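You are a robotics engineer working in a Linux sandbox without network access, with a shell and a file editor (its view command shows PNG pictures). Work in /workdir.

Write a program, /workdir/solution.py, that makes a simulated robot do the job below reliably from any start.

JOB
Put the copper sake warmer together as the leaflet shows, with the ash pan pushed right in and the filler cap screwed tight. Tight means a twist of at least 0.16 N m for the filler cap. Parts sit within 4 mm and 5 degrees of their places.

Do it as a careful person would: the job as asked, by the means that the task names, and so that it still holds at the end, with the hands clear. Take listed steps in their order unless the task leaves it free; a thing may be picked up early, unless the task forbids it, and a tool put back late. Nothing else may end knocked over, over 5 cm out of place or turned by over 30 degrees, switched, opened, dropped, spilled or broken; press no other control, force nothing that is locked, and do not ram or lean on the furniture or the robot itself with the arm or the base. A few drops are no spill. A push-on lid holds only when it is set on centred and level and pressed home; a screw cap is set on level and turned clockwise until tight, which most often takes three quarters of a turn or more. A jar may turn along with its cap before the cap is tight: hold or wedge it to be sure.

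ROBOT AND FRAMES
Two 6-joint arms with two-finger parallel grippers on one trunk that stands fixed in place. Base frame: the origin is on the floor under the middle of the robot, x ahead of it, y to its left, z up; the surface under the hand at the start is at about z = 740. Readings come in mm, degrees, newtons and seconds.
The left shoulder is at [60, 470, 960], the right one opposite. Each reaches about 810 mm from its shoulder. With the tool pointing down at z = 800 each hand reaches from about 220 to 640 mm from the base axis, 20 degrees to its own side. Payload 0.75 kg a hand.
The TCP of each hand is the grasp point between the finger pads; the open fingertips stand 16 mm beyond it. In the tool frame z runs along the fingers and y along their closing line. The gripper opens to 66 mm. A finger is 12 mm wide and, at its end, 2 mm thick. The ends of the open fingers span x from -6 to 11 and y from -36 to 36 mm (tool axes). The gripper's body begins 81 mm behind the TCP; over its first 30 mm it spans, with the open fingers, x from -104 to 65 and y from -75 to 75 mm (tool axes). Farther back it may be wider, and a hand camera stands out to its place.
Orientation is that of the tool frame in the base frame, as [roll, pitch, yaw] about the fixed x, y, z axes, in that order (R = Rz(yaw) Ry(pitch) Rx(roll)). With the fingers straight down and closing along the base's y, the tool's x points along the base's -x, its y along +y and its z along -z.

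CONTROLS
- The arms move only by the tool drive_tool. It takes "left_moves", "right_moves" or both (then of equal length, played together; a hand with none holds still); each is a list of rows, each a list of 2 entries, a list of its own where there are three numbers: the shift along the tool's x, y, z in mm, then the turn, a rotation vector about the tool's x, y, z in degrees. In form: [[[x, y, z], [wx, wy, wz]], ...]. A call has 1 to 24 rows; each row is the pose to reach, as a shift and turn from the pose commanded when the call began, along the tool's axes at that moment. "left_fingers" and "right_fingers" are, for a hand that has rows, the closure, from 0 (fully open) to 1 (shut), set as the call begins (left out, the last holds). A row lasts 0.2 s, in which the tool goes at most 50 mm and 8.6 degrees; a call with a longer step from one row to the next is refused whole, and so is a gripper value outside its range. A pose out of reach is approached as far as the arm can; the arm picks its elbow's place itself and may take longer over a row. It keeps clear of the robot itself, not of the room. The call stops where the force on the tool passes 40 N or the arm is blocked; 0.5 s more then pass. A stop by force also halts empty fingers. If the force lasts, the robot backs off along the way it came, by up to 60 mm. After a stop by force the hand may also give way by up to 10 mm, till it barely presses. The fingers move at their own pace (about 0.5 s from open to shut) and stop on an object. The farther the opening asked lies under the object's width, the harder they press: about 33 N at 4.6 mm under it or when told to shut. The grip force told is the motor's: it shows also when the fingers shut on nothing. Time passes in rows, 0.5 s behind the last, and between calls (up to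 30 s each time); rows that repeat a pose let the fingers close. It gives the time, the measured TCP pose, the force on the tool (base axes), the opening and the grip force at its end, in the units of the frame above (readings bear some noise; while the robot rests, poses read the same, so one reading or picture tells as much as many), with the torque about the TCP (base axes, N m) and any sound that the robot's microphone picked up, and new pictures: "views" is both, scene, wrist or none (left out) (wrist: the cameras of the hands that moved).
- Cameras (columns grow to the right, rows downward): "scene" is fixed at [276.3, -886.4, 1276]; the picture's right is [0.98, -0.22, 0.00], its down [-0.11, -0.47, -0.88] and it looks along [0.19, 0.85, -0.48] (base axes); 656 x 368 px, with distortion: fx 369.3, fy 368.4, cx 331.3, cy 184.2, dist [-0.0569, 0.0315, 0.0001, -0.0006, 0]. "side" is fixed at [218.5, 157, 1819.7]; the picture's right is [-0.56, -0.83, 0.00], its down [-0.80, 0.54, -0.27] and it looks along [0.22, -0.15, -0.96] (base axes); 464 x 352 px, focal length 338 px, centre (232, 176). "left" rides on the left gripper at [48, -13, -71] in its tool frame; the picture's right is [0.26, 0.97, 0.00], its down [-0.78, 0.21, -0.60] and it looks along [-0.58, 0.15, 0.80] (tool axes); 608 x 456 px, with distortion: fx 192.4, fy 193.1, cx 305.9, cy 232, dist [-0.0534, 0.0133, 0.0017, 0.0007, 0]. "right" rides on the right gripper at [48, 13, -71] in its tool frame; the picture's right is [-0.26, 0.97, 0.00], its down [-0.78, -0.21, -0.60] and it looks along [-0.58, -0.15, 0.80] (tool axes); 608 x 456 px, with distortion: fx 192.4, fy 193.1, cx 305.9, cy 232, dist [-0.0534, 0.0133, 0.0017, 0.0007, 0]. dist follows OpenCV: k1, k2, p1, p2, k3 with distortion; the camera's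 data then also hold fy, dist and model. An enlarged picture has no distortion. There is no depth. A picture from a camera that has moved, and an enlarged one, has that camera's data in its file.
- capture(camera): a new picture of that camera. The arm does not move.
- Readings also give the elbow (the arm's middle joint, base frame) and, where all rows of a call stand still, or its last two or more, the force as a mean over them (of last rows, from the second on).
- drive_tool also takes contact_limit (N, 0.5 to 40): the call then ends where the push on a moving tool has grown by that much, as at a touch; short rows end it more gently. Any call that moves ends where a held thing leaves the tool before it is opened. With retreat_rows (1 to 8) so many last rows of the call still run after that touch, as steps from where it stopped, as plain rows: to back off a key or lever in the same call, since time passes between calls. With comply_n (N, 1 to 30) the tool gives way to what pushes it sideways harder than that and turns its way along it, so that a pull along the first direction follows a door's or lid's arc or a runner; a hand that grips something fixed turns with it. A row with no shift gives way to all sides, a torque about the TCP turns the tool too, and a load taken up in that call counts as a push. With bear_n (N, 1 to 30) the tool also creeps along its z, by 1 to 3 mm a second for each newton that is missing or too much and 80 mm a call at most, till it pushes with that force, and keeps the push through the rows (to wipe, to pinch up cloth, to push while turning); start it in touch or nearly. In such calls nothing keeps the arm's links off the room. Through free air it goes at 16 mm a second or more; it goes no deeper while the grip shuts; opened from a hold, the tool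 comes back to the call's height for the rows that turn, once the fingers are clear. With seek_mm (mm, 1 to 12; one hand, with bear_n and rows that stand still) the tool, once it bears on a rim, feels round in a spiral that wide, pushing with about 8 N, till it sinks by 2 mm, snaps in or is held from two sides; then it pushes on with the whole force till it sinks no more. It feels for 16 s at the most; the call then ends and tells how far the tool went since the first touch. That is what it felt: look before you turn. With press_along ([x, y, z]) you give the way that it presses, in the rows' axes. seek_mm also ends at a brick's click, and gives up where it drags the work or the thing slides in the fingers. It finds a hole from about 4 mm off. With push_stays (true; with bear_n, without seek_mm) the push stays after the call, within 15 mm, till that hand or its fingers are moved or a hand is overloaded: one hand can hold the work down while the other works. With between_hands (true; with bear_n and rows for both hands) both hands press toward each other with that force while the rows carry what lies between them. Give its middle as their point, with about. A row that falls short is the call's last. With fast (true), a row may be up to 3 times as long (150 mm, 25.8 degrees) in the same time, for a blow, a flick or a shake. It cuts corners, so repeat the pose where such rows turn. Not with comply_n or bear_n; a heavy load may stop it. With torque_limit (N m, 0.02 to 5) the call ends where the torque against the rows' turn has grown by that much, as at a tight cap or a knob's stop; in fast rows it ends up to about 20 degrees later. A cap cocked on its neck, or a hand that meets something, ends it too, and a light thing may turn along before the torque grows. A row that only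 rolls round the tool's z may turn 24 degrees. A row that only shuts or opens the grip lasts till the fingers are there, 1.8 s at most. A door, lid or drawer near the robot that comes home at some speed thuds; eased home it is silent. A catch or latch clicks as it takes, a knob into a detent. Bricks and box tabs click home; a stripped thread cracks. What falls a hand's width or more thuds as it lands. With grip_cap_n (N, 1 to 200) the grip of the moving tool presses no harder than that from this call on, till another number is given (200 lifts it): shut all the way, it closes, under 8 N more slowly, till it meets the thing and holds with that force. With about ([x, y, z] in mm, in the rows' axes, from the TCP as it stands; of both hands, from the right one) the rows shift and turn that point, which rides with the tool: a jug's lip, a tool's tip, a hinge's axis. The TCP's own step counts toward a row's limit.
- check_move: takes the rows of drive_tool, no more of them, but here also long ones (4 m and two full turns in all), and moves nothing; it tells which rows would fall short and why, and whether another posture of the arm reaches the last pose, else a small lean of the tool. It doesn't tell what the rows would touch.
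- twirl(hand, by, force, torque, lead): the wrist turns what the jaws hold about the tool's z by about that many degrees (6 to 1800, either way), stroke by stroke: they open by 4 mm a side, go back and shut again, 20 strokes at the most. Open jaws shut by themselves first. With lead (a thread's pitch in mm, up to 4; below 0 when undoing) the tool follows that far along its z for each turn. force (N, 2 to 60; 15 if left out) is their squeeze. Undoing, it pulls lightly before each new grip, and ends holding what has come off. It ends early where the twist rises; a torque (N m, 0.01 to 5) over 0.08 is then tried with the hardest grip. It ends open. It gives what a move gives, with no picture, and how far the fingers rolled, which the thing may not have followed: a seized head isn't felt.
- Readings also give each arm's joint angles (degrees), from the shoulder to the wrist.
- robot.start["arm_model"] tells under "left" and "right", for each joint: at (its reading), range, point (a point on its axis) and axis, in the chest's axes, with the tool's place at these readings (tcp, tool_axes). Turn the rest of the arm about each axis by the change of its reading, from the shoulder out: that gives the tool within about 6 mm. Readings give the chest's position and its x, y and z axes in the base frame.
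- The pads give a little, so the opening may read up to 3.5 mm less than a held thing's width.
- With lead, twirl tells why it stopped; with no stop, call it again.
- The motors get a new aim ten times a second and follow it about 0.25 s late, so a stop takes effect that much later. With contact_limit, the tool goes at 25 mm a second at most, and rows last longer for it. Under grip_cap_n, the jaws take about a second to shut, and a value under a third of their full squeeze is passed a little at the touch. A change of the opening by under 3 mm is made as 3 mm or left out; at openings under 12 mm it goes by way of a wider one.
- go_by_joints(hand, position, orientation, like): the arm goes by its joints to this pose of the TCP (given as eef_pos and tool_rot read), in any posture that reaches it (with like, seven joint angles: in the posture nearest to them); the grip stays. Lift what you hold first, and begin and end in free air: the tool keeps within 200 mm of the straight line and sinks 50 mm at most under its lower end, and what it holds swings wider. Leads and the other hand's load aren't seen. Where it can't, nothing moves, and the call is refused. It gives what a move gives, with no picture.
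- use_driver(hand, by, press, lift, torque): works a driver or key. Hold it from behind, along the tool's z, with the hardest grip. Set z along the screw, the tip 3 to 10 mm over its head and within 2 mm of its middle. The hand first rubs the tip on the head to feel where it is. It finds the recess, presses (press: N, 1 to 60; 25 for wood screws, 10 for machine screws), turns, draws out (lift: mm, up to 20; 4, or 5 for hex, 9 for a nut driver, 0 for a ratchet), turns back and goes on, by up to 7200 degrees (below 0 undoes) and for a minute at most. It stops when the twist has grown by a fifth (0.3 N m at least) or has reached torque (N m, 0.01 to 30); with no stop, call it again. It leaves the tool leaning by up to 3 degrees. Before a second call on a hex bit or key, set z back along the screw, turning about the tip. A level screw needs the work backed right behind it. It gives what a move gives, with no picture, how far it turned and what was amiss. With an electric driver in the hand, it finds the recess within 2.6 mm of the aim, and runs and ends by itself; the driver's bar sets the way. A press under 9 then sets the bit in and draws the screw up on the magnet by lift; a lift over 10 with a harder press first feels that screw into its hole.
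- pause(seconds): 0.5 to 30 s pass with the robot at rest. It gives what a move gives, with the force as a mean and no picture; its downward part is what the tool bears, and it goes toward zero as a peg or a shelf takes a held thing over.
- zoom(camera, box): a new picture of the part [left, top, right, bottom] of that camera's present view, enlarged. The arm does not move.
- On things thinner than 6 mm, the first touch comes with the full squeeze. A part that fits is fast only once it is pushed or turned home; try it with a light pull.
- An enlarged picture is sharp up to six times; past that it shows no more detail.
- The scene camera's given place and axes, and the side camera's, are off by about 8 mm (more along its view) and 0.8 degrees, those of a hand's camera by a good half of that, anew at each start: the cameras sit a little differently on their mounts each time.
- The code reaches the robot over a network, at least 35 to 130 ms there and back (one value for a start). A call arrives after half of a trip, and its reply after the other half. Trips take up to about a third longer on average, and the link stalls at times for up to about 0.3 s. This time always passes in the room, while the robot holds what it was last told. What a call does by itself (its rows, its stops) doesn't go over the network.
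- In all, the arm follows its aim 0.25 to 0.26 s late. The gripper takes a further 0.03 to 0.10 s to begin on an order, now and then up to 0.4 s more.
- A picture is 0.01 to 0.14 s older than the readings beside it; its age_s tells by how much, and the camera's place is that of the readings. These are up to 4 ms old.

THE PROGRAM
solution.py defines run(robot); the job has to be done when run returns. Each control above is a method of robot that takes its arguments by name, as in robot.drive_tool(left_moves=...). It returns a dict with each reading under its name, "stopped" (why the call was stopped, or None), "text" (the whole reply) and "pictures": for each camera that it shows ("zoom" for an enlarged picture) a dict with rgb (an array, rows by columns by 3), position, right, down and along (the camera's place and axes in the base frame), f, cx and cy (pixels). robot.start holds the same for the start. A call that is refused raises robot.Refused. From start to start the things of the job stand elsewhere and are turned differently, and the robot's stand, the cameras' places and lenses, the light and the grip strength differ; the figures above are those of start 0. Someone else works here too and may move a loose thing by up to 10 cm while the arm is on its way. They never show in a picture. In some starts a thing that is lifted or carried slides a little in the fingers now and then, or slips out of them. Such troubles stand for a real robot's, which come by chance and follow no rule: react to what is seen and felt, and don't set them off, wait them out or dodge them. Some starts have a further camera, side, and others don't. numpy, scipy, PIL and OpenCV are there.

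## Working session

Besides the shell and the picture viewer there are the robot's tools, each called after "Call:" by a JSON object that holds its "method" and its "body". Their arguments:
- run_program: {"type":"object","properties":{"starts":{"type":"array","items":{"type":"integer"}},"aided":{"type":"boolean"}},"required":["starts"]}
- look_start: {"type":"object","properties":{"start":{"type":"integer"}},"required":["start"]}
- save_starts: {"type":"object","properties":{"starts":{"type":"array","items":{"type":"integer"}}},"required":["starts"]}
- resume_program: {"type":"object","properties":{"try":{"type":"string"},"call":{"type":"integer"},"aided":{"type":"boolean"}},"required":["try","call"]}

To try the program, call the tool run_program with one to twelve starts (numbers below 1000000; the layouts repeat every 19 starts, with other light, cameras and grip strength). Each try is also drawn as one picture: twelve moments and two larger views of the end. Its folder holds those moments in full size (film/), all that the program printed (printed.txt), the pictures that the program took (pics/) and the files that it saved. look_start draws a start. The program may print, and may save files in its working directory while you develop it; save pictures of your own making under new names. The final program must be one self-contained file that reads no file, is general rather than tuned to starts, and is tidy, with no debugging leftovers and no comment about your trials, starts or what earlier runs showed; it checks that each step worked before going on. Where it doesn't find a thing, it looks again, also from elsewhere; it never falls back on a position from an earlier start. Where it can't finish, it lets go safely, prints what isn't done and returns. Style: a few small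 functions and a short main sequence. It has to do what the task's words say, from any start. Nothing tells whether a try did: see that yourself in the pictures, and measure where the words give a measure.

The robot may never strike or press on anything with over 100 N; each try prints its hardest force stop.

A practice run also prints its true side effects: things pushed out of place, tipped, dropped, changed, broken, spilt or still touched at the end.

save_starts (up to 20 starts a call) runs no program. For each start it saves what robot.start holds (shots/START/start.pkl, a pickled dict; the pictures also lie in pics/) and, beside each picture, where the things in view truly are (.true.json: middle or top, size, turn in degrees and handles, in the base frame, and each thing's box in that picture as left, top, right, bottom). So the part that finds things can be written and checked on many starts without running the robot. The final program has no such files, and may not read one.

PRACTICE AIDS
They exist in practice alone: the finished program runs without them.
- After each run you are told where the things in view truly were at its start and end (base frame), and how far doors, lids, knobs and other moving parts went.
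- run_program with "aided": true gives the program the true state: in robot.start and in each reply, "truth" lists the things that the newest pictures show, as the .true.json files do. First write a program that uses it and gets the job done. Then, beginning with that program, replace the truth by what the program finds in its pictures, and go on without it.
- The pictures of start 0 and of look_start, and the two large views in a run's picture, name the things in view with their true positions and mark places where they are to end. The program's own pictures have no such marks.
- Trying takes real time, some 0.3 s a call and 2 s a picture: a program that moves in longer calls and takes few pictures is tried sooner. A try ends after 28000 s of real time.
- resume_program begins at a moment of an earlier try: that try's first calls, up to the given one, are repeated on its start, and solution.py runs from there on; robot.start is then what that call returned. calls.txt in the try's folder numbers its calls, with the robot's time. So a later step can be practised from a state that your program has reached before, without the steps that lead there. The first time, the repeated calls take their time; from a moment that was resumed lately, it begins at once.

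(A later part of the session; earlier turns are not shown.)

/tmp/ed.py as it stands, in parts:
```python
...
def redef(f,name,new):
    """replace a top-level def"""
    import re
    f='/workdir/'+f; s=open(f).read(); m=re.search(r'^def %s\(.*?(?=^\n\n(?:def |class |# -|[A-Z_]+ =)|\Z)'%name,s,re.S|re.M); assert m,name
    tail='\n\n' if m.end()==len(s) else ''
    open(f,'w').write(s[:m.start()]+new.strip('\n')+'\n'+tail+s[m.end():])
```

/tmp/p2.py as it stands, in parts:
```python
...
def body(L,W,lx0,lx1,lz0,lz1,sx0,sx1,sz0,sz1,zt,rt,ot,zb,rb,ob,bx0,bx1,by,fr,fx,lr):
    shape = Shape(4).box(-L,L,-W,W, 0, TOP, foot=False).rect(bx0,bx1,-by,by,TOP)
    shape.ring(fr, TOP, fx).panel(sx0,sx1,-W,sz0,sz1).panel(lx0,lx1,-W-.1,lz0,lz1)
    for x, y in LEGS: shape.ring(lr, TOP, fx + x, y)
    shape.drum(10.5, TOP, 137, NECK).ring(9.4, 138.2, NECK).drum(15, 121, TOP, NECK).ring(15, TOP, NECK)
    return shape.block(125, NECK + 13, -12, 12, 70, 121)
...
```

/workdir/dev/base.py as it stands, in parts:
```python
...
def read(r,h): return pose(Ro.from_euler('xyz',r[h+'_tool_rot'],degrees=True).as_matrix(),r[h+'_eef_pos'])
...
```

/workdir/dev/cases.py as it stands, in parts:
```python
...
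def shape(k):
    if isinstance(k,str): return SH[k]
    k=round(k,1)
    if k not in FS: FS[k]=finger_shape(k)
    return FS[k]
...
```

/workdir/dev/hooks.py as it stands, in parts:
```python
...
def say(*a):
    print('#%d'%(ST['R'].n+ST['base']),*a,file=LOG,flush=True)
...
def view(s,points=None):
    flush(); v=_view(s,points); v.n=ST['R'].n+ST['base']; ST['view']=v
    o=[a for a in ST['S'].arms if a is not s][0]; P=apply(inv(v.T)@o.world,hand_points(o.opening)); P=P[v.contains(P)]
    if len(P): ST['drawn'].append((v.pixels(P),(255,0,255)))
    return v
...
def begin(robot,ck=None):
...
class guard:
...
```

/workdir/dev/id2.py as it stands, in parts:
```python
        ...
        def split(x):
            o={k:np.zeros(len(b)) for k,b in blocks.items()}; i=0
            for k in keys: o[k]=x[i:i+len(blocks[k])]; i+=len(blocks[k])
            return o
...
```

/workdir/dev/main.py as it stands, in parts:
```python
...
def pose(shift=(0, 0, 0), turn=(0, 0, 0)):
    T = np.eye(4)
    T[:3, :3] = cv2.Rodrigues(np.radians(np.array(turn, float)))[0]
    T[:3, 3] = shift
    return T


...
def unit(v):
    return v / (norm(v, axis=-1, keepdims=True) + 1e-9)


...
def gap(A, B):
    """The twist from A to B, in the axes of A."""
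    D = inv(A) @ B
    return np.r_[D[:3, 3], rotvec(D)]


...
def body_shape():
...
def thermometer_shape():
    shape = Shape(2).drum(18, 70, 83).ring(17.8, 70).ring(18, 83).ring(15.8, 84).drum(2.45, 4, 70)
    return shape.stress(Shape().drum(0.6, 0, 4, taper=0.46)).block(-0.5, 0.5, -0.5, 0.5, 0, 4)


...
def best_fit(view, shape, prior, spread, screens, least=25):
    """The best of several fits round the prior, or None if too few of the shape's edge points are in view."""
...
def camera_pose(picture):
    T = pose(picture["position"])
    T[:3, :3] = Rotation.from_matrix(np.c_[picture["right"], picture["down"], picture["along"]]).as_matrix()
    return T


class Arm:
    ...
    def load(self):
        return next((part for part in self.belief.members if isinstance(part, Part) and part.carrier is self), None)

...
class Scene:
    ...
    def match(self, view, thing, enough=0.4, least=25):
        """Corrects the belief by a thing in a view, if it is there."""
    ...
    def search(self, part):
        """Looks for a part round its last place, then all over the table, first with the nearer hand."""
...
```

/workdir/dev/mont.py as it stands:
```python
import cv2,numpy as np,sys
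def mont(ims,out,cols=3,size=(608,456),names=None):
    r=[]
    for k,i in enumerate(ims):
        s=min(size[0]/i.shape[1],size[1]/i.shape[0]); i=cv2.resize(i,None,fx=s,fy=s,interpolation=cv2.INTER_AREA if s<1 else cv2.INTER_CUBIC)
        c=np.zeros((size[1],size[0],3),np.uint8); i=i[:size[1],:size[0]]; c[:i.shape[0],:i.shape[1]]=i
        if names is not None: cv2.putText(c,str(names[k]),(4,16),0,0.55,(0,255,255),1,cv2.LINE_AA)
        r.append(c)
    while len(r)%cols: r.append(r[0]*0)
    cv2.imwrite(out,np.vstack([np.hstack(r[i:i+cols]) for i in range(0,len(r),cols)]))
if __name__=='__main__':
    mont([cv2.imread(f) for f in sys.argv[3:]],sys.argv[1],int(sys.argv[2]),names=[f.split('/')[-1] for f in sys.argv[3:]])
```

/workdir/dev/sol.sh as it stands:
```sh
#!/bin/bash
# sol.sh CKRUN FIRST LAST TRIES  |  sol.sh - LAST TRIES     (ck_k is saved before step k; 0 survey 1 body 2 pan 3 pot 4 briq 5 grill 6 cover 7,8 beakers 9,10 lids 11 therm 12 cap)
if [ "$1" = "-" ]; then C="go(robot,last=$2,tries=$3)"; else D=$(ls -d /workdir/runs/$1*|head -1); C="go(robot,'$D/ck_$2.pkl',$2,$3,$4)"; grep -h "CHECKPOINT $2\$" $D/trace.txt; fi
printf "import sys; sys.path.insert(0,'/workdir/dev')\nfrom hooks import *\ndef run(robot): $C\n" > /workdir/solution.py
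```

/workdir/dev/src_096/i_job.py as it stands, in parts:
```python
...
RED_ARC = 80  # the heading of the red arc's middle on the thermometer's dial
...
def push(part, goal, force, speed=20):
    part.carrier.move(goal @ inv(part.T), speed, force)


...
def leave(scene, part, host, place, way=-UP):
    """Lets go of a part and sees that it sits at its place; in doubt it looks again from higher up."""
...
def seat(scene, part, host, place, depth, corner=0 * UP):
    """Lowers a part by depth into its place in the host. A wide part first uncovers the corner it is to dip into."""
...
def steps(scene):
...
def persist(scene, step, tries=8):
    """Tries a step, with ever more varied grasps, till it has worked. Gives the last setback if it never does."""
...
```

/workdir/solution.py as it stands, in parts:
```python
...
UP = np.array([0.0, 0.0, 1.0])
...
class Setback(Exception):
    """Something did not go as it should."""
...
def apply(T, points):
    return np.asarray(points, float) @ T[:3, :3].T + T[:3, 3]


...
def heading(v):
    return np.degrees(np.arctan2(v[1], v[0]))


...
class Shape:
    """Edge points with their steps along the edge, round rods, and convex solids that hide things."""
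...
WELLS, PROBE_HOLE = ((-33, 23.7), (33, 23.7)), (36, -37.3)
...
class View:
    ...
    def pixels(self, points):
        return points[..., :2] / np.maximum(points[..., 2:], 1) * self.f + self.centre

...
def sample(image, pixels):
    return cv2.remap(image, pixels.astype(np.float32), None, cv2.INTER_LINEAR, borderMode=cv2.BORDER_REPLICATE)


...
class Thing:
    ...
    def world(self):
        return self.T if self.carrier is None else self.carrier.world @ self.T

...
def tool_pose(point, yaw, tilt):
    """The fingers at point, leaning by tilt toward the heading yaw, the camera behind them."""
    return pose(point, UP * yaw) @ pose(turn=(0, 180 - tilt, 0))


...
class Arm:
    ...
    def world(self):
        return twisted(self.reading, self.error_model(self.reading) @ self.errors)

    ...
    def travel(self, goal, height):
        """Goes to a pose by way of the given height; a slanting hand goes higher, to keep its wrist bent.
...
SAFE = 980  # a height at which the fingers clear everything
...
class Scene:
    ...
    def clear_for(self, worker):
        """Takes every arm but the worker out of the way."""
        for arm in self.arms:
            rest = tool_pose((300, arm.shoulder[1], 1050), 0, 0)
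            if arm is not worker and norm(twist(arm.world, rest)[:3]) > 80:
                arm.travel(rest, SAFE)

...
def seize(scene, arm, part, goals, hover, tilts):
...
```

View /tmp/m117.png

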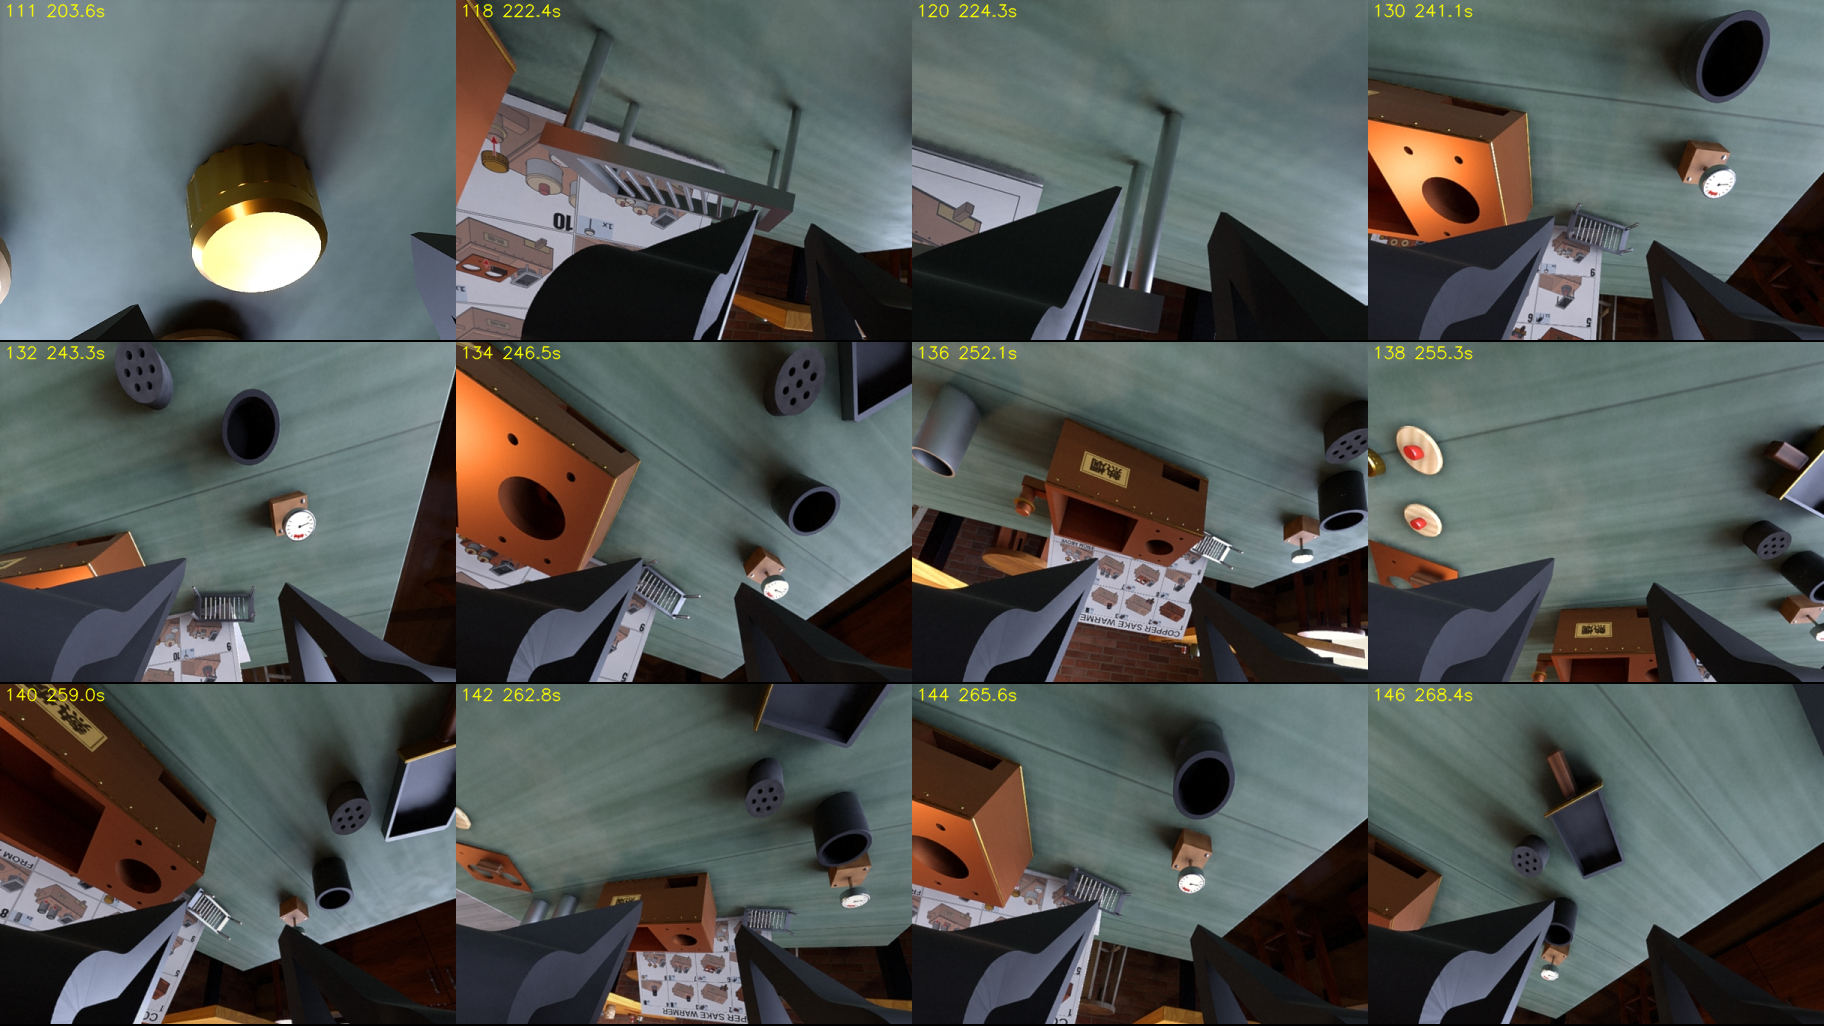

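```bash
cd /workdir && python3 - <<'E'
import os,glob,sys
sys.path.insert(0,'/workdir/dev')
from mont import *
fs=sorted(glob.glob('/workdir/runs/097_start122/pics/*zoom.png'),key=lambda f:int(os.path.basename(f).split('_')[0]))
calls=[l.split() for l in open('/workdir/runs/097_start122/calls.txt') if 'zoom' in l]
n=len(fs); sel=list(range(n-30,n-10))
mont([cv2.imread(fs[i]) for i in sel],'/tmp/m122.png',5,(368,276),['%s %ss'%(calls[i][0],calls[i][1]) for i in sel])
E
```

```text
(no output)
```

View /tmp/m122.png

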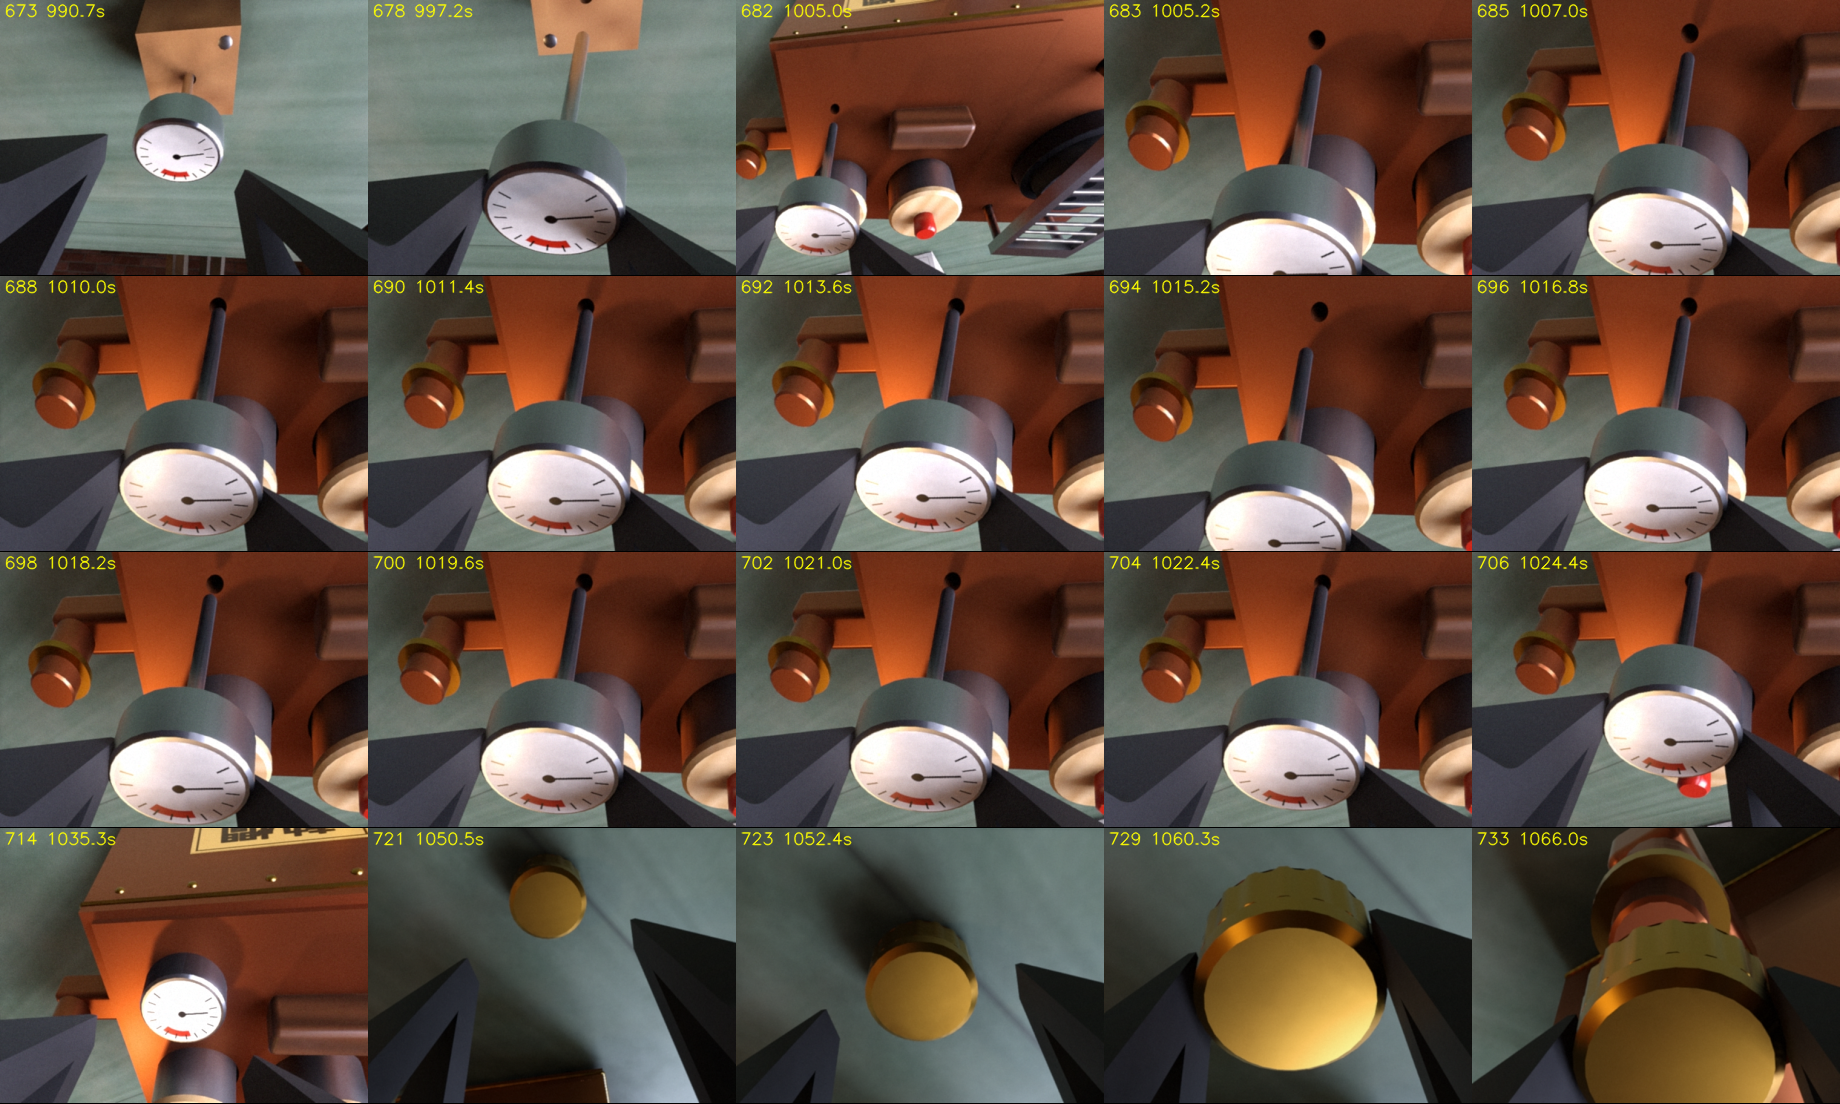

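```bash
cd /workdir && cp solution.py dev/solution_097.py && cat >> dev/hooks.py <<'E'
def arc(view,part,r=11.3):
    ring=Shape(0.3).ring(r,84).edges[:,:3]
    tone=sample(view.tone,view.pixels(apply(inv(view.arm.camera.world)@part.world,ring))[None])[0]
    red=tone[:,0]-tone[:,1]; m=red>(red.max()+np.median(red))/2
    return heading(ring[m].mean(0))-80,m.sum()*360/len(ring)
_look=Scene.look
def look(s,arm,part,*a,**k):
    v=_look(s,arm,part,*a,**k)
    if part is s.thermometer:
        say('  DIAL yaw %.1f body %.1f'%(heading(part.world[:,0]),heading(s.body.world[:,0])),*['%.1f(%.0f)'%arc(v,part,r) for r in (10.3,11.3,12.3)])
        pickle.dump(dict(rgb=v.rgb,f=v.f,centre=v.centre,T=inv(arm.camera.world)@part.world,yaw=heading(part.world[:,0]),body=heading(s.body.world[:,0]),n=v.n,carrier=getattr(part.carrier,'name',None)),open('dial_%d.pkl'%v.n,'wb'))
    return v
Scene.look=look
E
dev/sol.sh - 99 3; cat solution.py; cat dev/tr.sh; cat dev/sum.sh; cat dev/ed.py
```

```text
import sys; sys.path.insert(0,'/workdir/dev')
from hooks import *
def run(robot): go(robot,last=99,tries=3)
#!/bin/bash
# tr.sh RUN FROM TO : trace lines of calls FROM..TO
sed 's/  */ /g; s/\[ /[/g; s/\. /  /g; s/\.\]/]/g; s/  */ /g; s/ \]/]/g; s/-0 /0 /g' /workdir/runs/$1*/trace.txt | awk -v a=$2 -v b=$3 '/^#/{n=substr($1,2)+0} n>=a&&n<=b' | cut -c1-${4:-140}
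#!/bin/bash
# sum.sh RUNPREFIX : short account of each try
for d in /workdir/runs/$1*; do echo "== $(basename $d)"; sed 's/  */ /g; s/\[ /[/g; s/\. /  /g; s/\.\]/]/g; s/  */ /g; s/ \]/]/g; s/-0 /0 /g' $d/trace.txt | awk '
/ LEFT /{sub(/LEFT /,""); printf "%s; ",$0; next}
/SETBACK|GAVE UP|SOUND|Error/{print "\n !! " substr($0,1,170); next}
/STOP|SHORT/{s=$0; sub(/miss.*w[0-9]/,"",s); print "\n  ! " substr(s,1,150)}
/ line_up /{lu[$3$4]++}
/ mv l .* f[0-9]/{match($0,/ f[0-9]+/); f=substr($0,RSTART+2,RLENGTH-2)+0; if(pan)pf=f}
/slide_in/{pan=1} /DONE the ash pan/{pan=0}
END{printf "\n pan force %s; entries:",pf; for(k in lu) if(lu[k]>1+(k~/beaker/)) printf " %s=%d",k,lu[k]; print ""}'; done
def sub(f,a,b):
    f='/workdir/'+f; s=open(f).read(); assert s.count(a)==1,(f,a,s.count(a)); open(f,'w').write(s.replace(a,b))
def redef(f,name,new):
    """replace a top-level def"""
    import re
    f='/workdir/'+f; s=open(f).read(); m=re.search(r'^def %s\(.*?(?=^\n\n(?:def |class |# -|[A-Z_]+ =)|\Z)'%name,s,re.S|re.M); assert m,name
    tail='\n\n' if m.end()==len(s) else ''
    open(f,'w').write(s[:m.start()]+new.strip('\n')+'\n'+tail+s[m.end():])
```

Call:
{"method": "run_program", "body": {"starts": [122,117]}}

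```text
start 122: the program ran to its end; ended at 1159 s after 796 calls; force stops 0; side effects: none; picture: runs/098_start122/film.png
truly, at the start (base frame, mm): copper warmer body middle [648.0, -162.0, 809.0], turned -102.0 degrees; ash pan middle [421.0, 63.0, 755.0], turned -102.0 degrees; iron fire pot middle [523.0, 179.0, 778.0], turned -110.0 degrees; charcoal briquette middle [438.0, 230.0, 763.0], turned -87.0 degrees; snack grill middle [613.0, 108.0, 772.0], turned 4.0 degrees; bath cover middle [474.0, -460.0, 757.0], turned -97.0 degrees; tin beaker middle [645.0, -374.0, 798.0], turned -118.0 degrees; beaker lid middle [393.0, -246.0, 754.0], turned -125.0 degrees; tin beaker middle [603.0, -513.0, 798.0], turned -99.0 degrees; beaker lid middle [480.0, -321.0, 754.0], turned -70.0 degrees; sake thermometer middle [629.0, 254.0, 786.0], turned -90.0 degrees; filler cap middle [431.0, -85.0, 749.0], turned -53.0 degrees
truly, at the end (base frame, mm): copper warmer body middle [464.0, -22.0, 809.0], turned -113.0 degrees; ash pan middle [461.0, 87.0, 768.0], turned -113.0 degrees; iron fire pot middle [502.0, 70.0, 844.0], turned -74.0 degrees; charcoal briquette middle [503.0, 69.0, 875.0], turned -95.0 degrees; snack grill middle [502.0, 70.0, 882.0], turned 67.0 degrees; bath cover middle [455.0, -44.0, 876.0], turned -113.0 degrees; tin beaker middle [464.0, -83.0, 842.0], turned -102.0 degrees; beaker lid middle [463.0, -82.0, 907.0], turned -119.0 degrees; tin beaker middle [490.0, -22.0, 842.0], turned -67.0 degrees; beaker lid middle [489.0, -22.0, 907.0], turned -48.0 degrees; sake thermometer middle [407.0, -63.0, 841.0], turned -112.0 degrees; filler cap middle [410.0, -148.0, 876.0], turned -87.0 degrees
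Trying again, as the bath cover is not where it was.
Trying again, as the beaker is not where it was.

start 117: the program ran to its end; ended at 991 s after 661 calls; force stops 0; side effects: none; picture: runs/098_start117/film.png
truly, at the start (base frame, mm): copper warmer body middle [656.0, 55.0, 809.0], turned -95.0 degrees; ash pan middle [390.0, 239.0, 755.0], turned -87.0 degrees; iron fire pot middle [529.0, 416.0, 778.0], turned -115.0 degrees; charcoal briquette middle [459.0, 324.0, 763.0], turned -98.0 degrees; snack grill middle [702.0, 308.0, 772.0], turned 10.0 degrees; bath cover middle [470.0, -297.0, 757.0], turned -125.0 degrees; tin beaker middle [617.0, -195.0, 798.0], turned -96.0 degrees; beaker lid middle [352.0, 74.0, 754.0], turned -106.0 degrees; tin beaker middle [616.0, -316.0, 798.0], turned -83.0 degrees; beaker lid middle [373.0, -79.0, 754.0], turned -53.0 degrees; sake thermometer middle [629.0, 454.0, 786.0], turned -90.0 degrees; filler cap middle [468.0, 67.0, 749.0], turned -66.0 degrees
truly, at the end (base frame, mm): copper warmer body middle [465.0, -3.0, 809.0], turned -113.0 degrees; ash pan middle [463.0, 105.0, 768.0], turned -113.0 degrees; iron fire pot middle [504.0, 89.0, 844.0], turned -153.0 degrees; charcoal briquette middle [505.0, 88.0, 875.0], turned -121.0 degrees; snack grill middle [505.0, 87.0, 882.0], turned -113.0 degrees; bath cover middle [455.0, -25.0, 876.0], turned -113.0 degrees; tin beaker middle [490.0, -4.0, 842.0], turned -77.0 degrees; beaker lid middle [465.0, -65.0, 907.0], turned -114.0 degrees; tin beaker middle [465.0, -65.0, 842.0], turned -48.0 degrees; beaker lid middle [490.0, -4.0, 907.0], turned -92.0 degrees; sake thermometer middle [407.0, -44.0, 841.0], turned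 -112.0 degrees; filler cap middle [411.0, -130.0, 876.0], turned -15.0 degrees
Trying again, as the ash pan is not where it was.
```

```bash
cd /workdir && for r in 098_start122 098_start117; do echo $r; grep -h "DIAL\|take thermo\|LEFT thermo" runs/$r/trace.txt; done; grep -n "grill" runs/098_start117/trace.txt | head -20; ls runs/098_start122 | tr '\n' ' '
```

```text
098_start122
#690   DIAL yaw 0.0 body -111.2 -90.9(57) -90.7(56) -91.2(57)
#695   DIAL yaw -90.7 body -111.2 -0.5(57) -0.7(56) -0.2(55)
#697   DIAL yaw -90.7 body -111.2 -0.5(57) -0.7(56) -0.9(56)
#703   DIAL yaw -91.1 body -111.2 0.4(59) 0.1(58) -0.2(55)
#707   DIAL yaw -111.2 body -111.2 -0.5(60) -0.7(56) 29.0(84)
#708   DIAL yaw -111.2 body -111.1 99.1(44) 97.1(43) 100.0(31)
#710   DIAL yaw -111.4 body -111.1 -19.7(18) -19.7(18) -19.1(17)
#712   DIAL yaw -111.2 body -111.0 0.4(59) 0.1(58) -0.9(56)
#714   DIAL yaw -111.1 body -111.1 0.4(59) 0.1(58) -0.9(56)
#717   DIAL yaw -111.5 body -111.0 0.4(59) 0.1(58) 10.1(31)
#719   DIAL yaw -111.0 body -111.0 0.4(59) 0.1(58) -0.9(56)
#721   DIAL yaw -111.0 body -111.0 0.4(59) 0.1(58) -0.2(57)
#723   DIAL yaw -110.9 body -111.0 0.4(59) 0.1(58) -0.9(56)
#731   DIAL yaw -111.1 body -111.1 0.4(59) 0.1(58) -0.2(55)
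#731 LEFT thermometer [ 0.7  0.8  1.2  0.4 -0.2  0. ]
098_start117
#564   DIAL yaw -0.0 body -113.4 -90.0(59) -89.9(58) -89.8(57)
#569   DIAL yaw -89.9 body -113.4 -0.5(57) 0.1(58) -0.2(57)
#571   DIAL yaw -89.9 body -113.4 -0.5(57) 0.1(58) -0.2(57)
#576   DIAL yaw -89.8 body -113.4 0.4(59) 0.8(59) 1.2(57)
#581   DIAL yaw -113.3 body -113.3 -0.5(64) -0.7(59) 49.0(67)
#582   DIAL yaw -113.3 body -113.3 87.6(52) 80.9(73) 81.8(70)
#584   DIAL yaw -112.9 body -113.3 1.2(60) 0.8(59) 0.5(59)
#587   DIAL yaw -113.1 body -113.3 1.2(60) 0.8(59) 0.5(59)
#589   DIAL yaw -113.0 body -113.3 0.4(59) 0.8(59) 0.5(59)
#591   DIAL yaw -113.0 body -113.2 0.4(59) 0.8(59) 0.5(59)
#599   DIAL yaw -112.8 body -113.2 0.4(59) 0.1(58) -0.2(57)
#599 LEFT thermometer [-0.1  0.6  0.4  0.4 -0.2 -0. ]
8:#27   discover grill 0.65 True [706. 305.] [(0.66, 0, 706, 306), (0.36, 0, 304, -554), (0.24, 0, 658, 606), (0.21, 0, 654, 296)]
132:#125 set_aside grill
136:#128 take left grill tilt45 hd5
140:#132   see l grill 0.75 n404 [-0.4  0.   1.5 -0.  -0.1 -0.2]
142:#134   see l grill 0.74 n161 [-0.1 -0.   0.4 -0.1 -0.1  0. ]
148:#140   see l grill 0.76 n148 [ 3.  -0.6  1.4  0.2 -0.3 -1.9]
149:#140 carry grill
153:#144   see l grill 0.79 n149 [ 0.1  0.  -0.2 -0.1 -0.1  0.3]
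158:#149   see l grill 0.67 n256 [ 1.2  0.6  0.1 -0.   0.2  0.2]
488:#375 seat grill body
489:#375 take left grill tilt15 hd90
495:#381   see l grill 0.84 n341 [ 0.8 -1.   0.4 -0.  -0.1 -0.2]
497:#383   see l grill 0.89 n344 [-0.1 -0.1  0.4 -0.   0.  -0. ]
503:#389   see l grill 0.88 n330 [ 0.1  0.7  0.7 -0.  -0.1  0.5]
504:#389 carry grill
510:#394   see l grill 0.53/0.68 n334 [ 0.5 -5.2 -3.  -4.9 -0.1 -0.7]
511:#394 line_up grill body
513:#395   see l grill 0.77 n318 [ 0.   0.1  0.2  0.1 -0.1 -0. ]
517:#397   see l grill 0.78 n334 [ 0.  0.  0.  0. -0. -0.]
521:#399   see l grill 0.78 n334 [ 0. -0.  0. -0.  0. -0.]
calls.txt cases.pkl ck_1.pkl ck_10.pkl ck_11.pkl ck_12.pkl ck_13.pkl ck_2.pkl ck_3.pkl ck_4.pkl ck_5.pkl ck_6.pkl ck_7.pkl ck_8.pkl ck_9.pkl dial_690.pkl dial_695.pkl dial_697.pkl dial_703.pkl dial_707.pkl dial_708.pkl dial_710.pkl dial_712.pkl dial_714.pkl dial_717.pkl dial_719.pkl dial_721.pkl dial_723.pkl dial_731.pkl film film.png log.pkl ov pics printed.txt solution.py trace.txt 
```

```bash
cd /workdir && cat > dev/_t.py <<'E'
import os,glob,sys,json
sys.path.insert(0,'/workdir/dev')
from mont import *
import importlib.util
sp=importlib.util.spec_from_file_location('S','/workdir/dev/solution_097.py'); S=importlib.util.module_from_spec(sp); sp.loader.exec_module(S)
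fs=sorted(glob.glob('/workdir/runs/097_start122/pics/*zoom.png'),key=lambda f:int(os.path.basename(f).split('_')[0]))
calls=[l.split() for l in open('/workdir/runs/097_start122/calls.txt') if 'zoom' in l]
idx={int(c[0]):i for i,c in enumerate(calls)}
sel=[i for n,i in idx.items() if 655<=n<=678]+[idx[714]]
print([calls[i][0] for i in sel])
mont([cv2.imread(fs[i]) for i in sel[-6:]],'/tmp/m122.png',3,(608,456),['%s %ss'%(calls[i][0],calls[i][1]) for i in sel[-6:]])
print(open(fs[sel[-1]].replace('.png','.json')).read())
E
python3 dev/_t.py
```

```text
['655', '657', '662', '666', '671', '673', '678', '714']
{"position": [327.0, 34.8, 975.7], "right": [0.703, 0.7082, -0.0647], "down": [0.4051, -0.3241, 0.8549], "along": [0.5846, -0.6271, -0.5148], "f": 485.4, "cx": 282.9, "cy": 464.4, "age_s": 0.043}
```

View /tmp/m122.png

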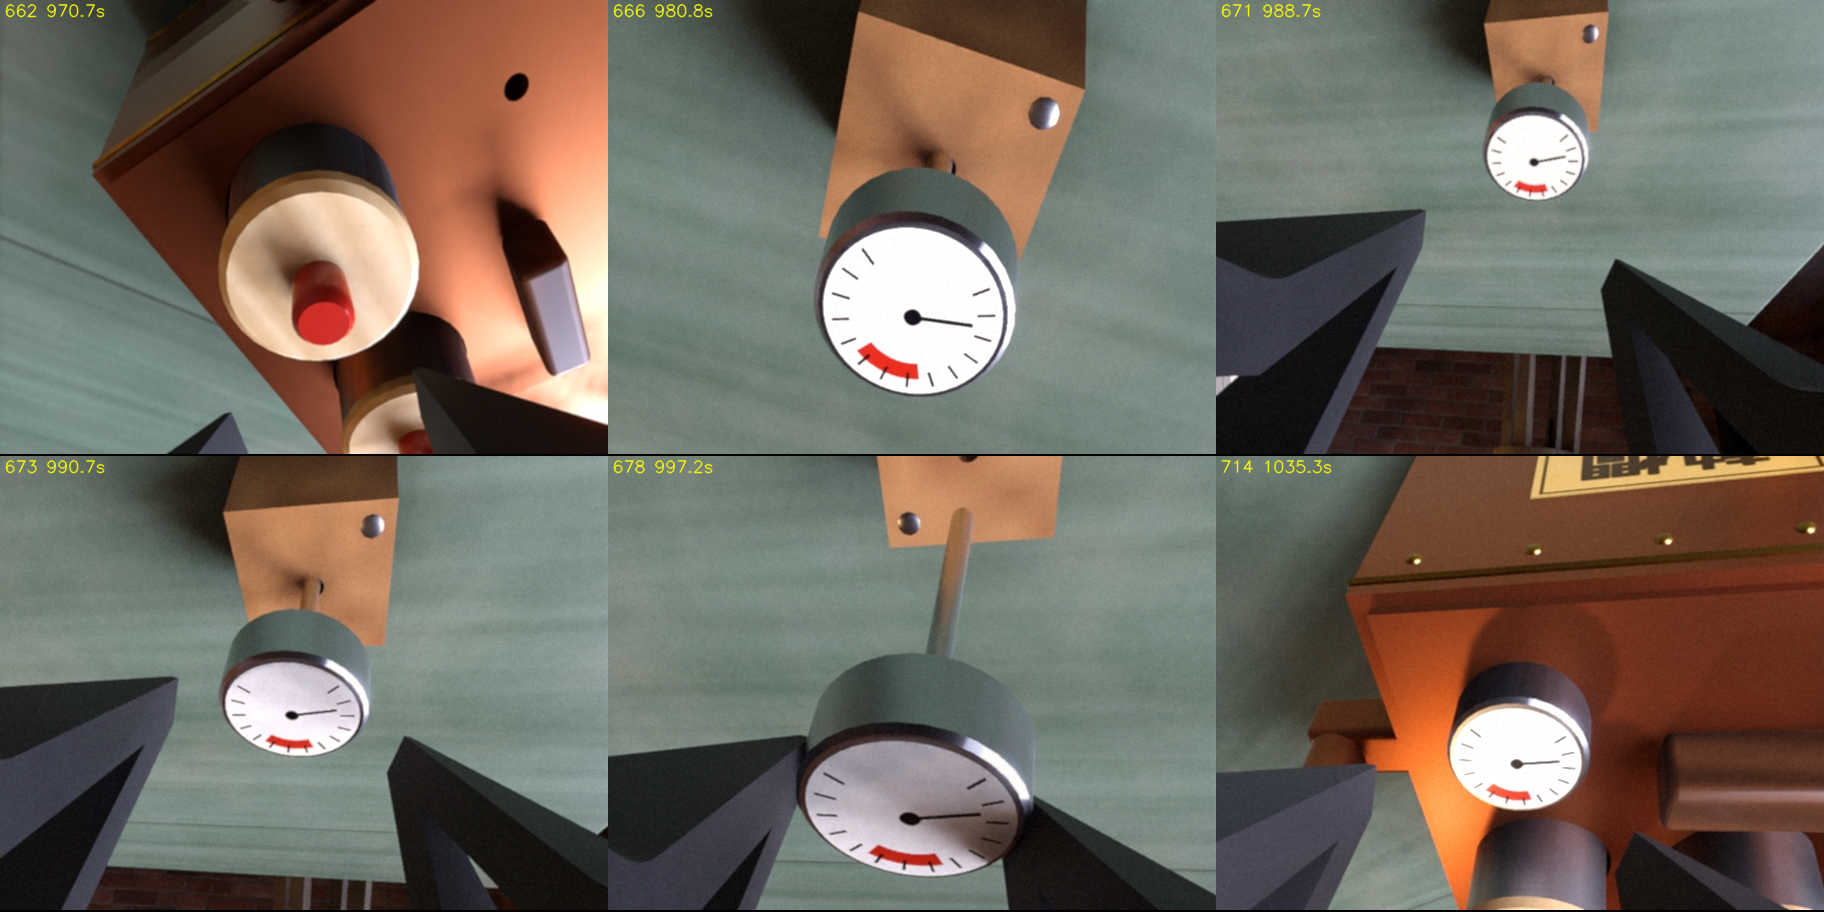

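```bash
cd /workdir && cat >> dev/_t.py <<'E'
class V(S.View):
    def __init__(s,f):
        j=json.load(open(f.replace('.png','.json'))); j['rgb']=cv2.imread(f)[:,:,::-1].copy()
        s.rgb,s.f,s.centre=j['rgb'],j['f'],np.array([j['cx'],j['cy']]); s.size=np.array(s.rgb.shape[1::-1])
        s.tone=cv2.GaussianBlur(np.log(s.rgb.astype(np.float32)+25),(0,0),.8); s.fields={}; s.T=S.camera_pose(j)
sh=S.thermometer_shape()
for n,px,d in ((666,(912,317),130),(671,(1534,162),130),(673,(292,715),100),(678,(910,818),85),(714,(1517,764),115)):
    v=V(fs[idx[n]]); k=v.size[0]/608; u=np.array([px[0]%608,px[1]%456])*k
    ray=np.r_[(u-v.centre)/v.f,1]; res=[]
    for dd in range(60,260,12):
        c=S.apply(v.T,S.unit(ray)*dd); W=S.pose(c-S.UP*84); T=np.linalg.inv(v.T)@W
        r=S.best_fit(v,sh,T,np.diag([9,9,36,9,9,1e-4]),[])
        if r: res.append((r[1],dd,r[0]))
    q,dd,T=max(res,key=lambda r:r[0]); W=v.T@T
    ring=S.Shape(0.3).ring(11.3,84).edges[:,:3]; tone=S.sample(v.tone,v.pixels(S.apply(T,ring))[None])[0]; red=tone[:,0]-tone[:,1]; m=red>(red.max()+np.median(red))/2
    print(n,'%.2f'%q,dd,W[:3,3].round(1),W[:3,2].round(2),'yaw %.1f'%(S.heading(W[:3,:3]@(ring[m].mean(0)*[1,1,0]))-80),m.sum()*360/len(ring))
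v=V(fs[idx[714]]); B=S.pose((448,-5,740),S.UP*-122)@S.pose((-27.5,0,0))
r=S.best_fit(v,S.body_shape(),np.linalg.inv(v.T)@B,np.diag([100,100,100,9,9,16.]),[]); W=v.T@r[0]; print(r[1],W[:3,3],S.heading(W[:,0]))
E
python3 dev/_t.py
```

```text
['655', '657', '662', '666', '671', '673', '678', '714']
{"position": [327.0, 34.8, 975.7], "right": [0.703, 0.7082, -0.0647], "down": [0.4051, -0.3241, 0.8549], "along": [0.5846, -0.6271, -0.5148], "f": 485.4, "cx": 282.9, "cy": 464.4, "age_s": 0.043}
666 0.63 192 [620.2 263.5 740.6] [ 0.   -0.06  1.  ] yaw -96.0 57.96610169491525
671 0.66 132 [622.9 264.8 741. ] [-0.01 -0.07  1.  ] yaw -96.0 57.96610169491525
673 0.62 108 [623.2 263.3 740.5] [-0.01 -0.08  1.  ] yaw -96.7 56.440677966101696
678 0.79 84 [625.1 263.6 799.2] [-0.01 -0.1   1.  ] yaw -96.7 56.440677966101696
714 0.59 120 [387.4 -21.4 795. ] [-0.02 -0.05  1.  ] yaw -134.9 56.440677966101696
0.4205649975305593 [473.48879868  19.10915519 733.21944011] -129.53632259194669
```

```bash
cd /workdir && cat >> dev/_t.py <<'E'
print('in the camera frame')
v=V(fs[idx[678]]); k=v.size[0]/608; ray=np.r_[(np.array([910%608,818%456])*k-v.centre)/v.f,1]
W=S.pose(S.apply(v.T,S.unit(ray)*84)-S.UP*84); T0=S.best_fit(v,sh,np.linalg.inv(v.T)@W,np.diag([9,9,36,9,9,1e-4]),[])[0]
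for n in (678,682,685,688,696,702,706):
    v=V(fs[idx[n]]); T,q,_=S.best_fit(v,sh,T0,np.diag([25,25,25,16,16,1e-4]),[])
    tone=S.sample(v.tone,v.pixels(S.apply(T,ring))[None])[0]; red=tone[:,0]-tone[:,1]; m=red>(red.max()+np.median(red))/2
    T=T@S.pose(turn=S.UP*(S.heading(ring[m].mean(0))-80))
    if n==678: T1=T
    print(n,'%.2f'%q,S.gap(T1@S.pose(S.UP*80),T@S.pose(S.UP*80)).round(1),m.sum())
E
python3 dev/_t.py | tail -8
```

```text
in the camera frame
678 0.79 [ 0.  0.  0. -0.  0. -0.] 37
682 0.64 [ 0.1  0.2 -0.2 -0.5 -0.3 -3.1] 37
685 0.77 [ 0.1  0.4 -0.4 -0.6 -0.3 -3.8] 38
688 0.79 [ 0.1  0.3 -0.2 -0.6 -0.3 -3.8] 38
696 0.78 [ 0.1  0.3 -0.2 -0.6 -0.3 -3.8] 38
702 0.78 [ 0.1  0.3 -0.2 -0.6 -0.3 -3.8] 38
706 0.73 [ 0.1  0.3 -0.2  1.  -1.2 -3.8] 38
```

```bash
cd /workdir && python3 - <<'E'
import glob,re,os,collections
C=collections.Counter(); n=0
for d in sorted(glob.glob('/workdir/runs/0[5-9]*_start*')):
    t=d+'/trace.txt'
    if not os.path.exists(t): continue
    L=open(t).read().split('\n')
    if not any('DONE finding' in l for l in L) or len(L)<900: continue
    n+=1; ev=[]
    for i,l in enumerate(L):
        if 'SETBACK' in l and 'not where' in l:
            prev=[x for x in L[max(0,i-3):i] if 'SOUND' not in x]
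            drop=' mv ' in prev[-1]
            name=re.search('SETBACK the (.*) is not',l).group(1)
            ctx=[x.split()[1] for x in L[:i] if re.match(r'#\d+ (take|carry|line_up|leave)',x)][-1]
            C[name,'drop' if drop else 'look',ctx]+=1; ev.append((name,'drop' if drop else 'look',l.split()[0]))
    if sum(e[1]=='drop' for e in ev)>1: print(os.path.basename(d),ev)
print(n)
for k,v in sorted(C.items()): print(k,v)
E
```

```text
073_start60 [('filler cap', 'drop', '#105'), ('fire pot', 'drop', '#322')]
091_start91 [('beaker', 'drop', '#407'), ('beaker', 'drop', '#486')]
091_start96 [('fire pot', 'drop', '#217'), ('bath cover', 'drop', '#332'), ('filler cap', 'look', '#540')]
091_start98 [('briquette', 'drop', '#307'), ('briquette', 'drop', '#327')]
098_start122 [('bath cover', 'drop', '#442'), ('beaker', 'drop', '#543')]
69
('ash pan', 'drop', 'carry') 1
('ash pan', 'drop', 'take') 1
('ash pan', 'look', 'take') 6
('bath cover', 'drop', 'carry') 2
('bath cover', 'drop', 'take') 3
('bath cover', 'look', 'take') 1
('beaker', 'drop', 'carry') 2
('beaker', 'drop', 'take') 2
('beaker lid', 'look', 'take') 6
('body', 'drop', 'carry') 1
('body', 'look', 'take') 2
('briquette', 'drop', 'take') 2
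('filler cap', 'drop', 'carry') 1
('filler cap', 'drop', 'take') 3
('filler cap', 'look', 'take') 6
('fire pot', 'drop', 'carry') 1
('fire pot', 'drop', 'take') 2
('grill', 'look', 'carry') 1
('grill', 'look', 'take') 4
```

```bash
cd /workdir/dev && cat > _e.py <<'E'
from ed import *
redef('src/i_job.py','stand_thermometer','''
def read_dial(scene):
    """Looks at the thermometer, and takes its heading from the red arc on the dial."""
    part, arm, ring = scene.thermometer, scene.left, Shape(0.3).ring(11.3, 84).edges[:, :3]
    view = scene.look(arm, part, part.corners, 2)
    tone = sample(view.tone, view.pixels(apply(inv(arm.camera.world) @ part.world, ring))[None])[0]
    red = tone[:, 0] - tone[:, 1]
    part.T = part.T @ pose(turn=UP * (heading(ring[red > (red.max() + np.median(red)) / 2].mean(0)) - RED_ARC))


def stand_thermometer(scene):
    """Stands the thermometer in the cover, and turns it there till the red arc faces the beakers."""
    part, cover, arm, place = scene.thermometer, scene.cover, scene.left, pose((*PROBE_HOLE, -60))
    if not arm.load:
        scene.clear_for(arm)
        arm.travel(tool_pose(part.world[:3, 3] + (-40, 0, 190), 0, 25), SAFE)
    read_dial(scene)
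    seat(scene, part, cover, place, 70)
    for _ in range(9):
        read_dial(scene)
        askew = heading(part.T[:, 0])
        if abs(askew) < 2.5:
            return
        goal = place @ pose(turn=UP * (askew - np.clip(askew, -35, 35)))
        seize(scene, arm, part, [cover.world @ goal], 0 * UP, part.tilts)
        push(part, cover.world @ goal, -UP)
        leave(scene, part, cover, goal)
    raise Setback("the thermometer's dial stays askew")
''')
E
ls ../src; python3 _e.py; cat >> hooks.py <<'E'
def go_askew(robot,ck,errors):
    """practice only: spoils the first reading of the dial"""
    S=begin(robot,ck); real=M.read_dial
    with guard():
        for e in errors:
            todo=[e]
            def rd(scene):
                real(scene); p=scene.thermometer
                if todo: p.T=p.T@pose(turn=UP*todo.pop())
                else: print('  askew %.1f'%heading(p.T[:,0]))
            M.read_dial=rd; print(e,M.persist(S,list(M.steps(S))[11][1],3))
        M.persist(S,partial(M.withdraw,S),2)
E
grep -h "CHECKPOINT 11$" ../runs/098_start122/trace.txt ../runs/098_start117/trace.txt
printf "import sys; sys.path.insert(0,'/workdir/dev')\nfrom hooks import *\ndef run(robot): go_askew(robot,'/workdir/runs/098_start122/ck_11.pkl',[7,-4,100])\n" > ../solution.py
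```

```text
a_geometry.py
b_shapes.py
c_vision.py
d_belief.py
e_arm.py
f_cell.py
g_hands.py
h_body.py
i_job.py
#686 CHECKPOINT 11
#559 CHECKPOINT 11
```

Call:
{"method": "resume_program", "body": {"try": "098_start122", "call": 686}}

```text
start 122: the program ran to its end; ended at 1300 s after 256 calls; force stops 0; side effects: none; picture: runs/099_start122/film.png
truly, at the start (base frame, mm): copper warmer body middle [648.0, -162.0, 809.0], turned -102.0 degrees; ash pan middle [421.0, 63.0, 755.0], turned -102.0 degrees; iron fire pot middle [523.0, 179.0, 778.0], turned -110.0 degrees; charcoal briquette middle [438.0, 230.0, 763.0], turned -87.0 degrees; snack grill middle [613.0, 108.0, 772.0], turned 4.0 degrees; bath cover middle [474.0, -460.0, 757.0], turned -97.0 degrees; tin beaker middle [645.0, -374.0, 798.0], turned -118.0 degrees; beaker lid middle [393.0, -246.0, 754.0], turned -125.0 degrees; tin beaker middle [603.0, -513.0, 798.0], turned -99.0 degrees; beaker lid middle [480.0, -321.0, 754.0], turned -70.0 degrees; sake thermometer middle [629.0, 254.0, 786.0], turned -90.0 degrees; filler cap middle [431.0, -85.0, 749.0], turned -53.0 degrees
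truly, at the end (base frame, mm): copper warmer body middle [469.0, -21.0, 809.0], turned -111.0 degrees; ash pan middle [462.0, 88.0, 768.0], turned -110.0 degrees; iron fire pot middle [505.0, 72.0, 844.0], turned -72.0 degrees; charcoal briquette middle [506.0, 71.0, 875.0], turned -92.0 degrees; snack grill middle [505.0, 71.0, 882.0], turned 69.0 degrees; bath cover middle [461.0, -44.0, 876.0], turned -110.0 degrees; tin beaker middle [472.0, -83.0, 842.0], turned -100.0 degrees; beaker lid middle [472.0, -82.0, 907.0], turned -118.0 degrees; tin beaker middle [495.0, -21.0, 842.0], turned -63.0 degrees; beaker lid middle [496.0, -21.0, 907.0], turned -45.0 degrees; sake thermometer middle [415.0, -65.0, 841.0], turned -112.0 degrees; filler cap middle [285.0, -156.0, 749.0], turned -53.0 degrees
  askew -9.1
  askew 0.1
7 None
  askew 1.6
-4 None
  askew -99.8
  askew -64.0
  askew -27.4
  askew -0.7
100 None
```

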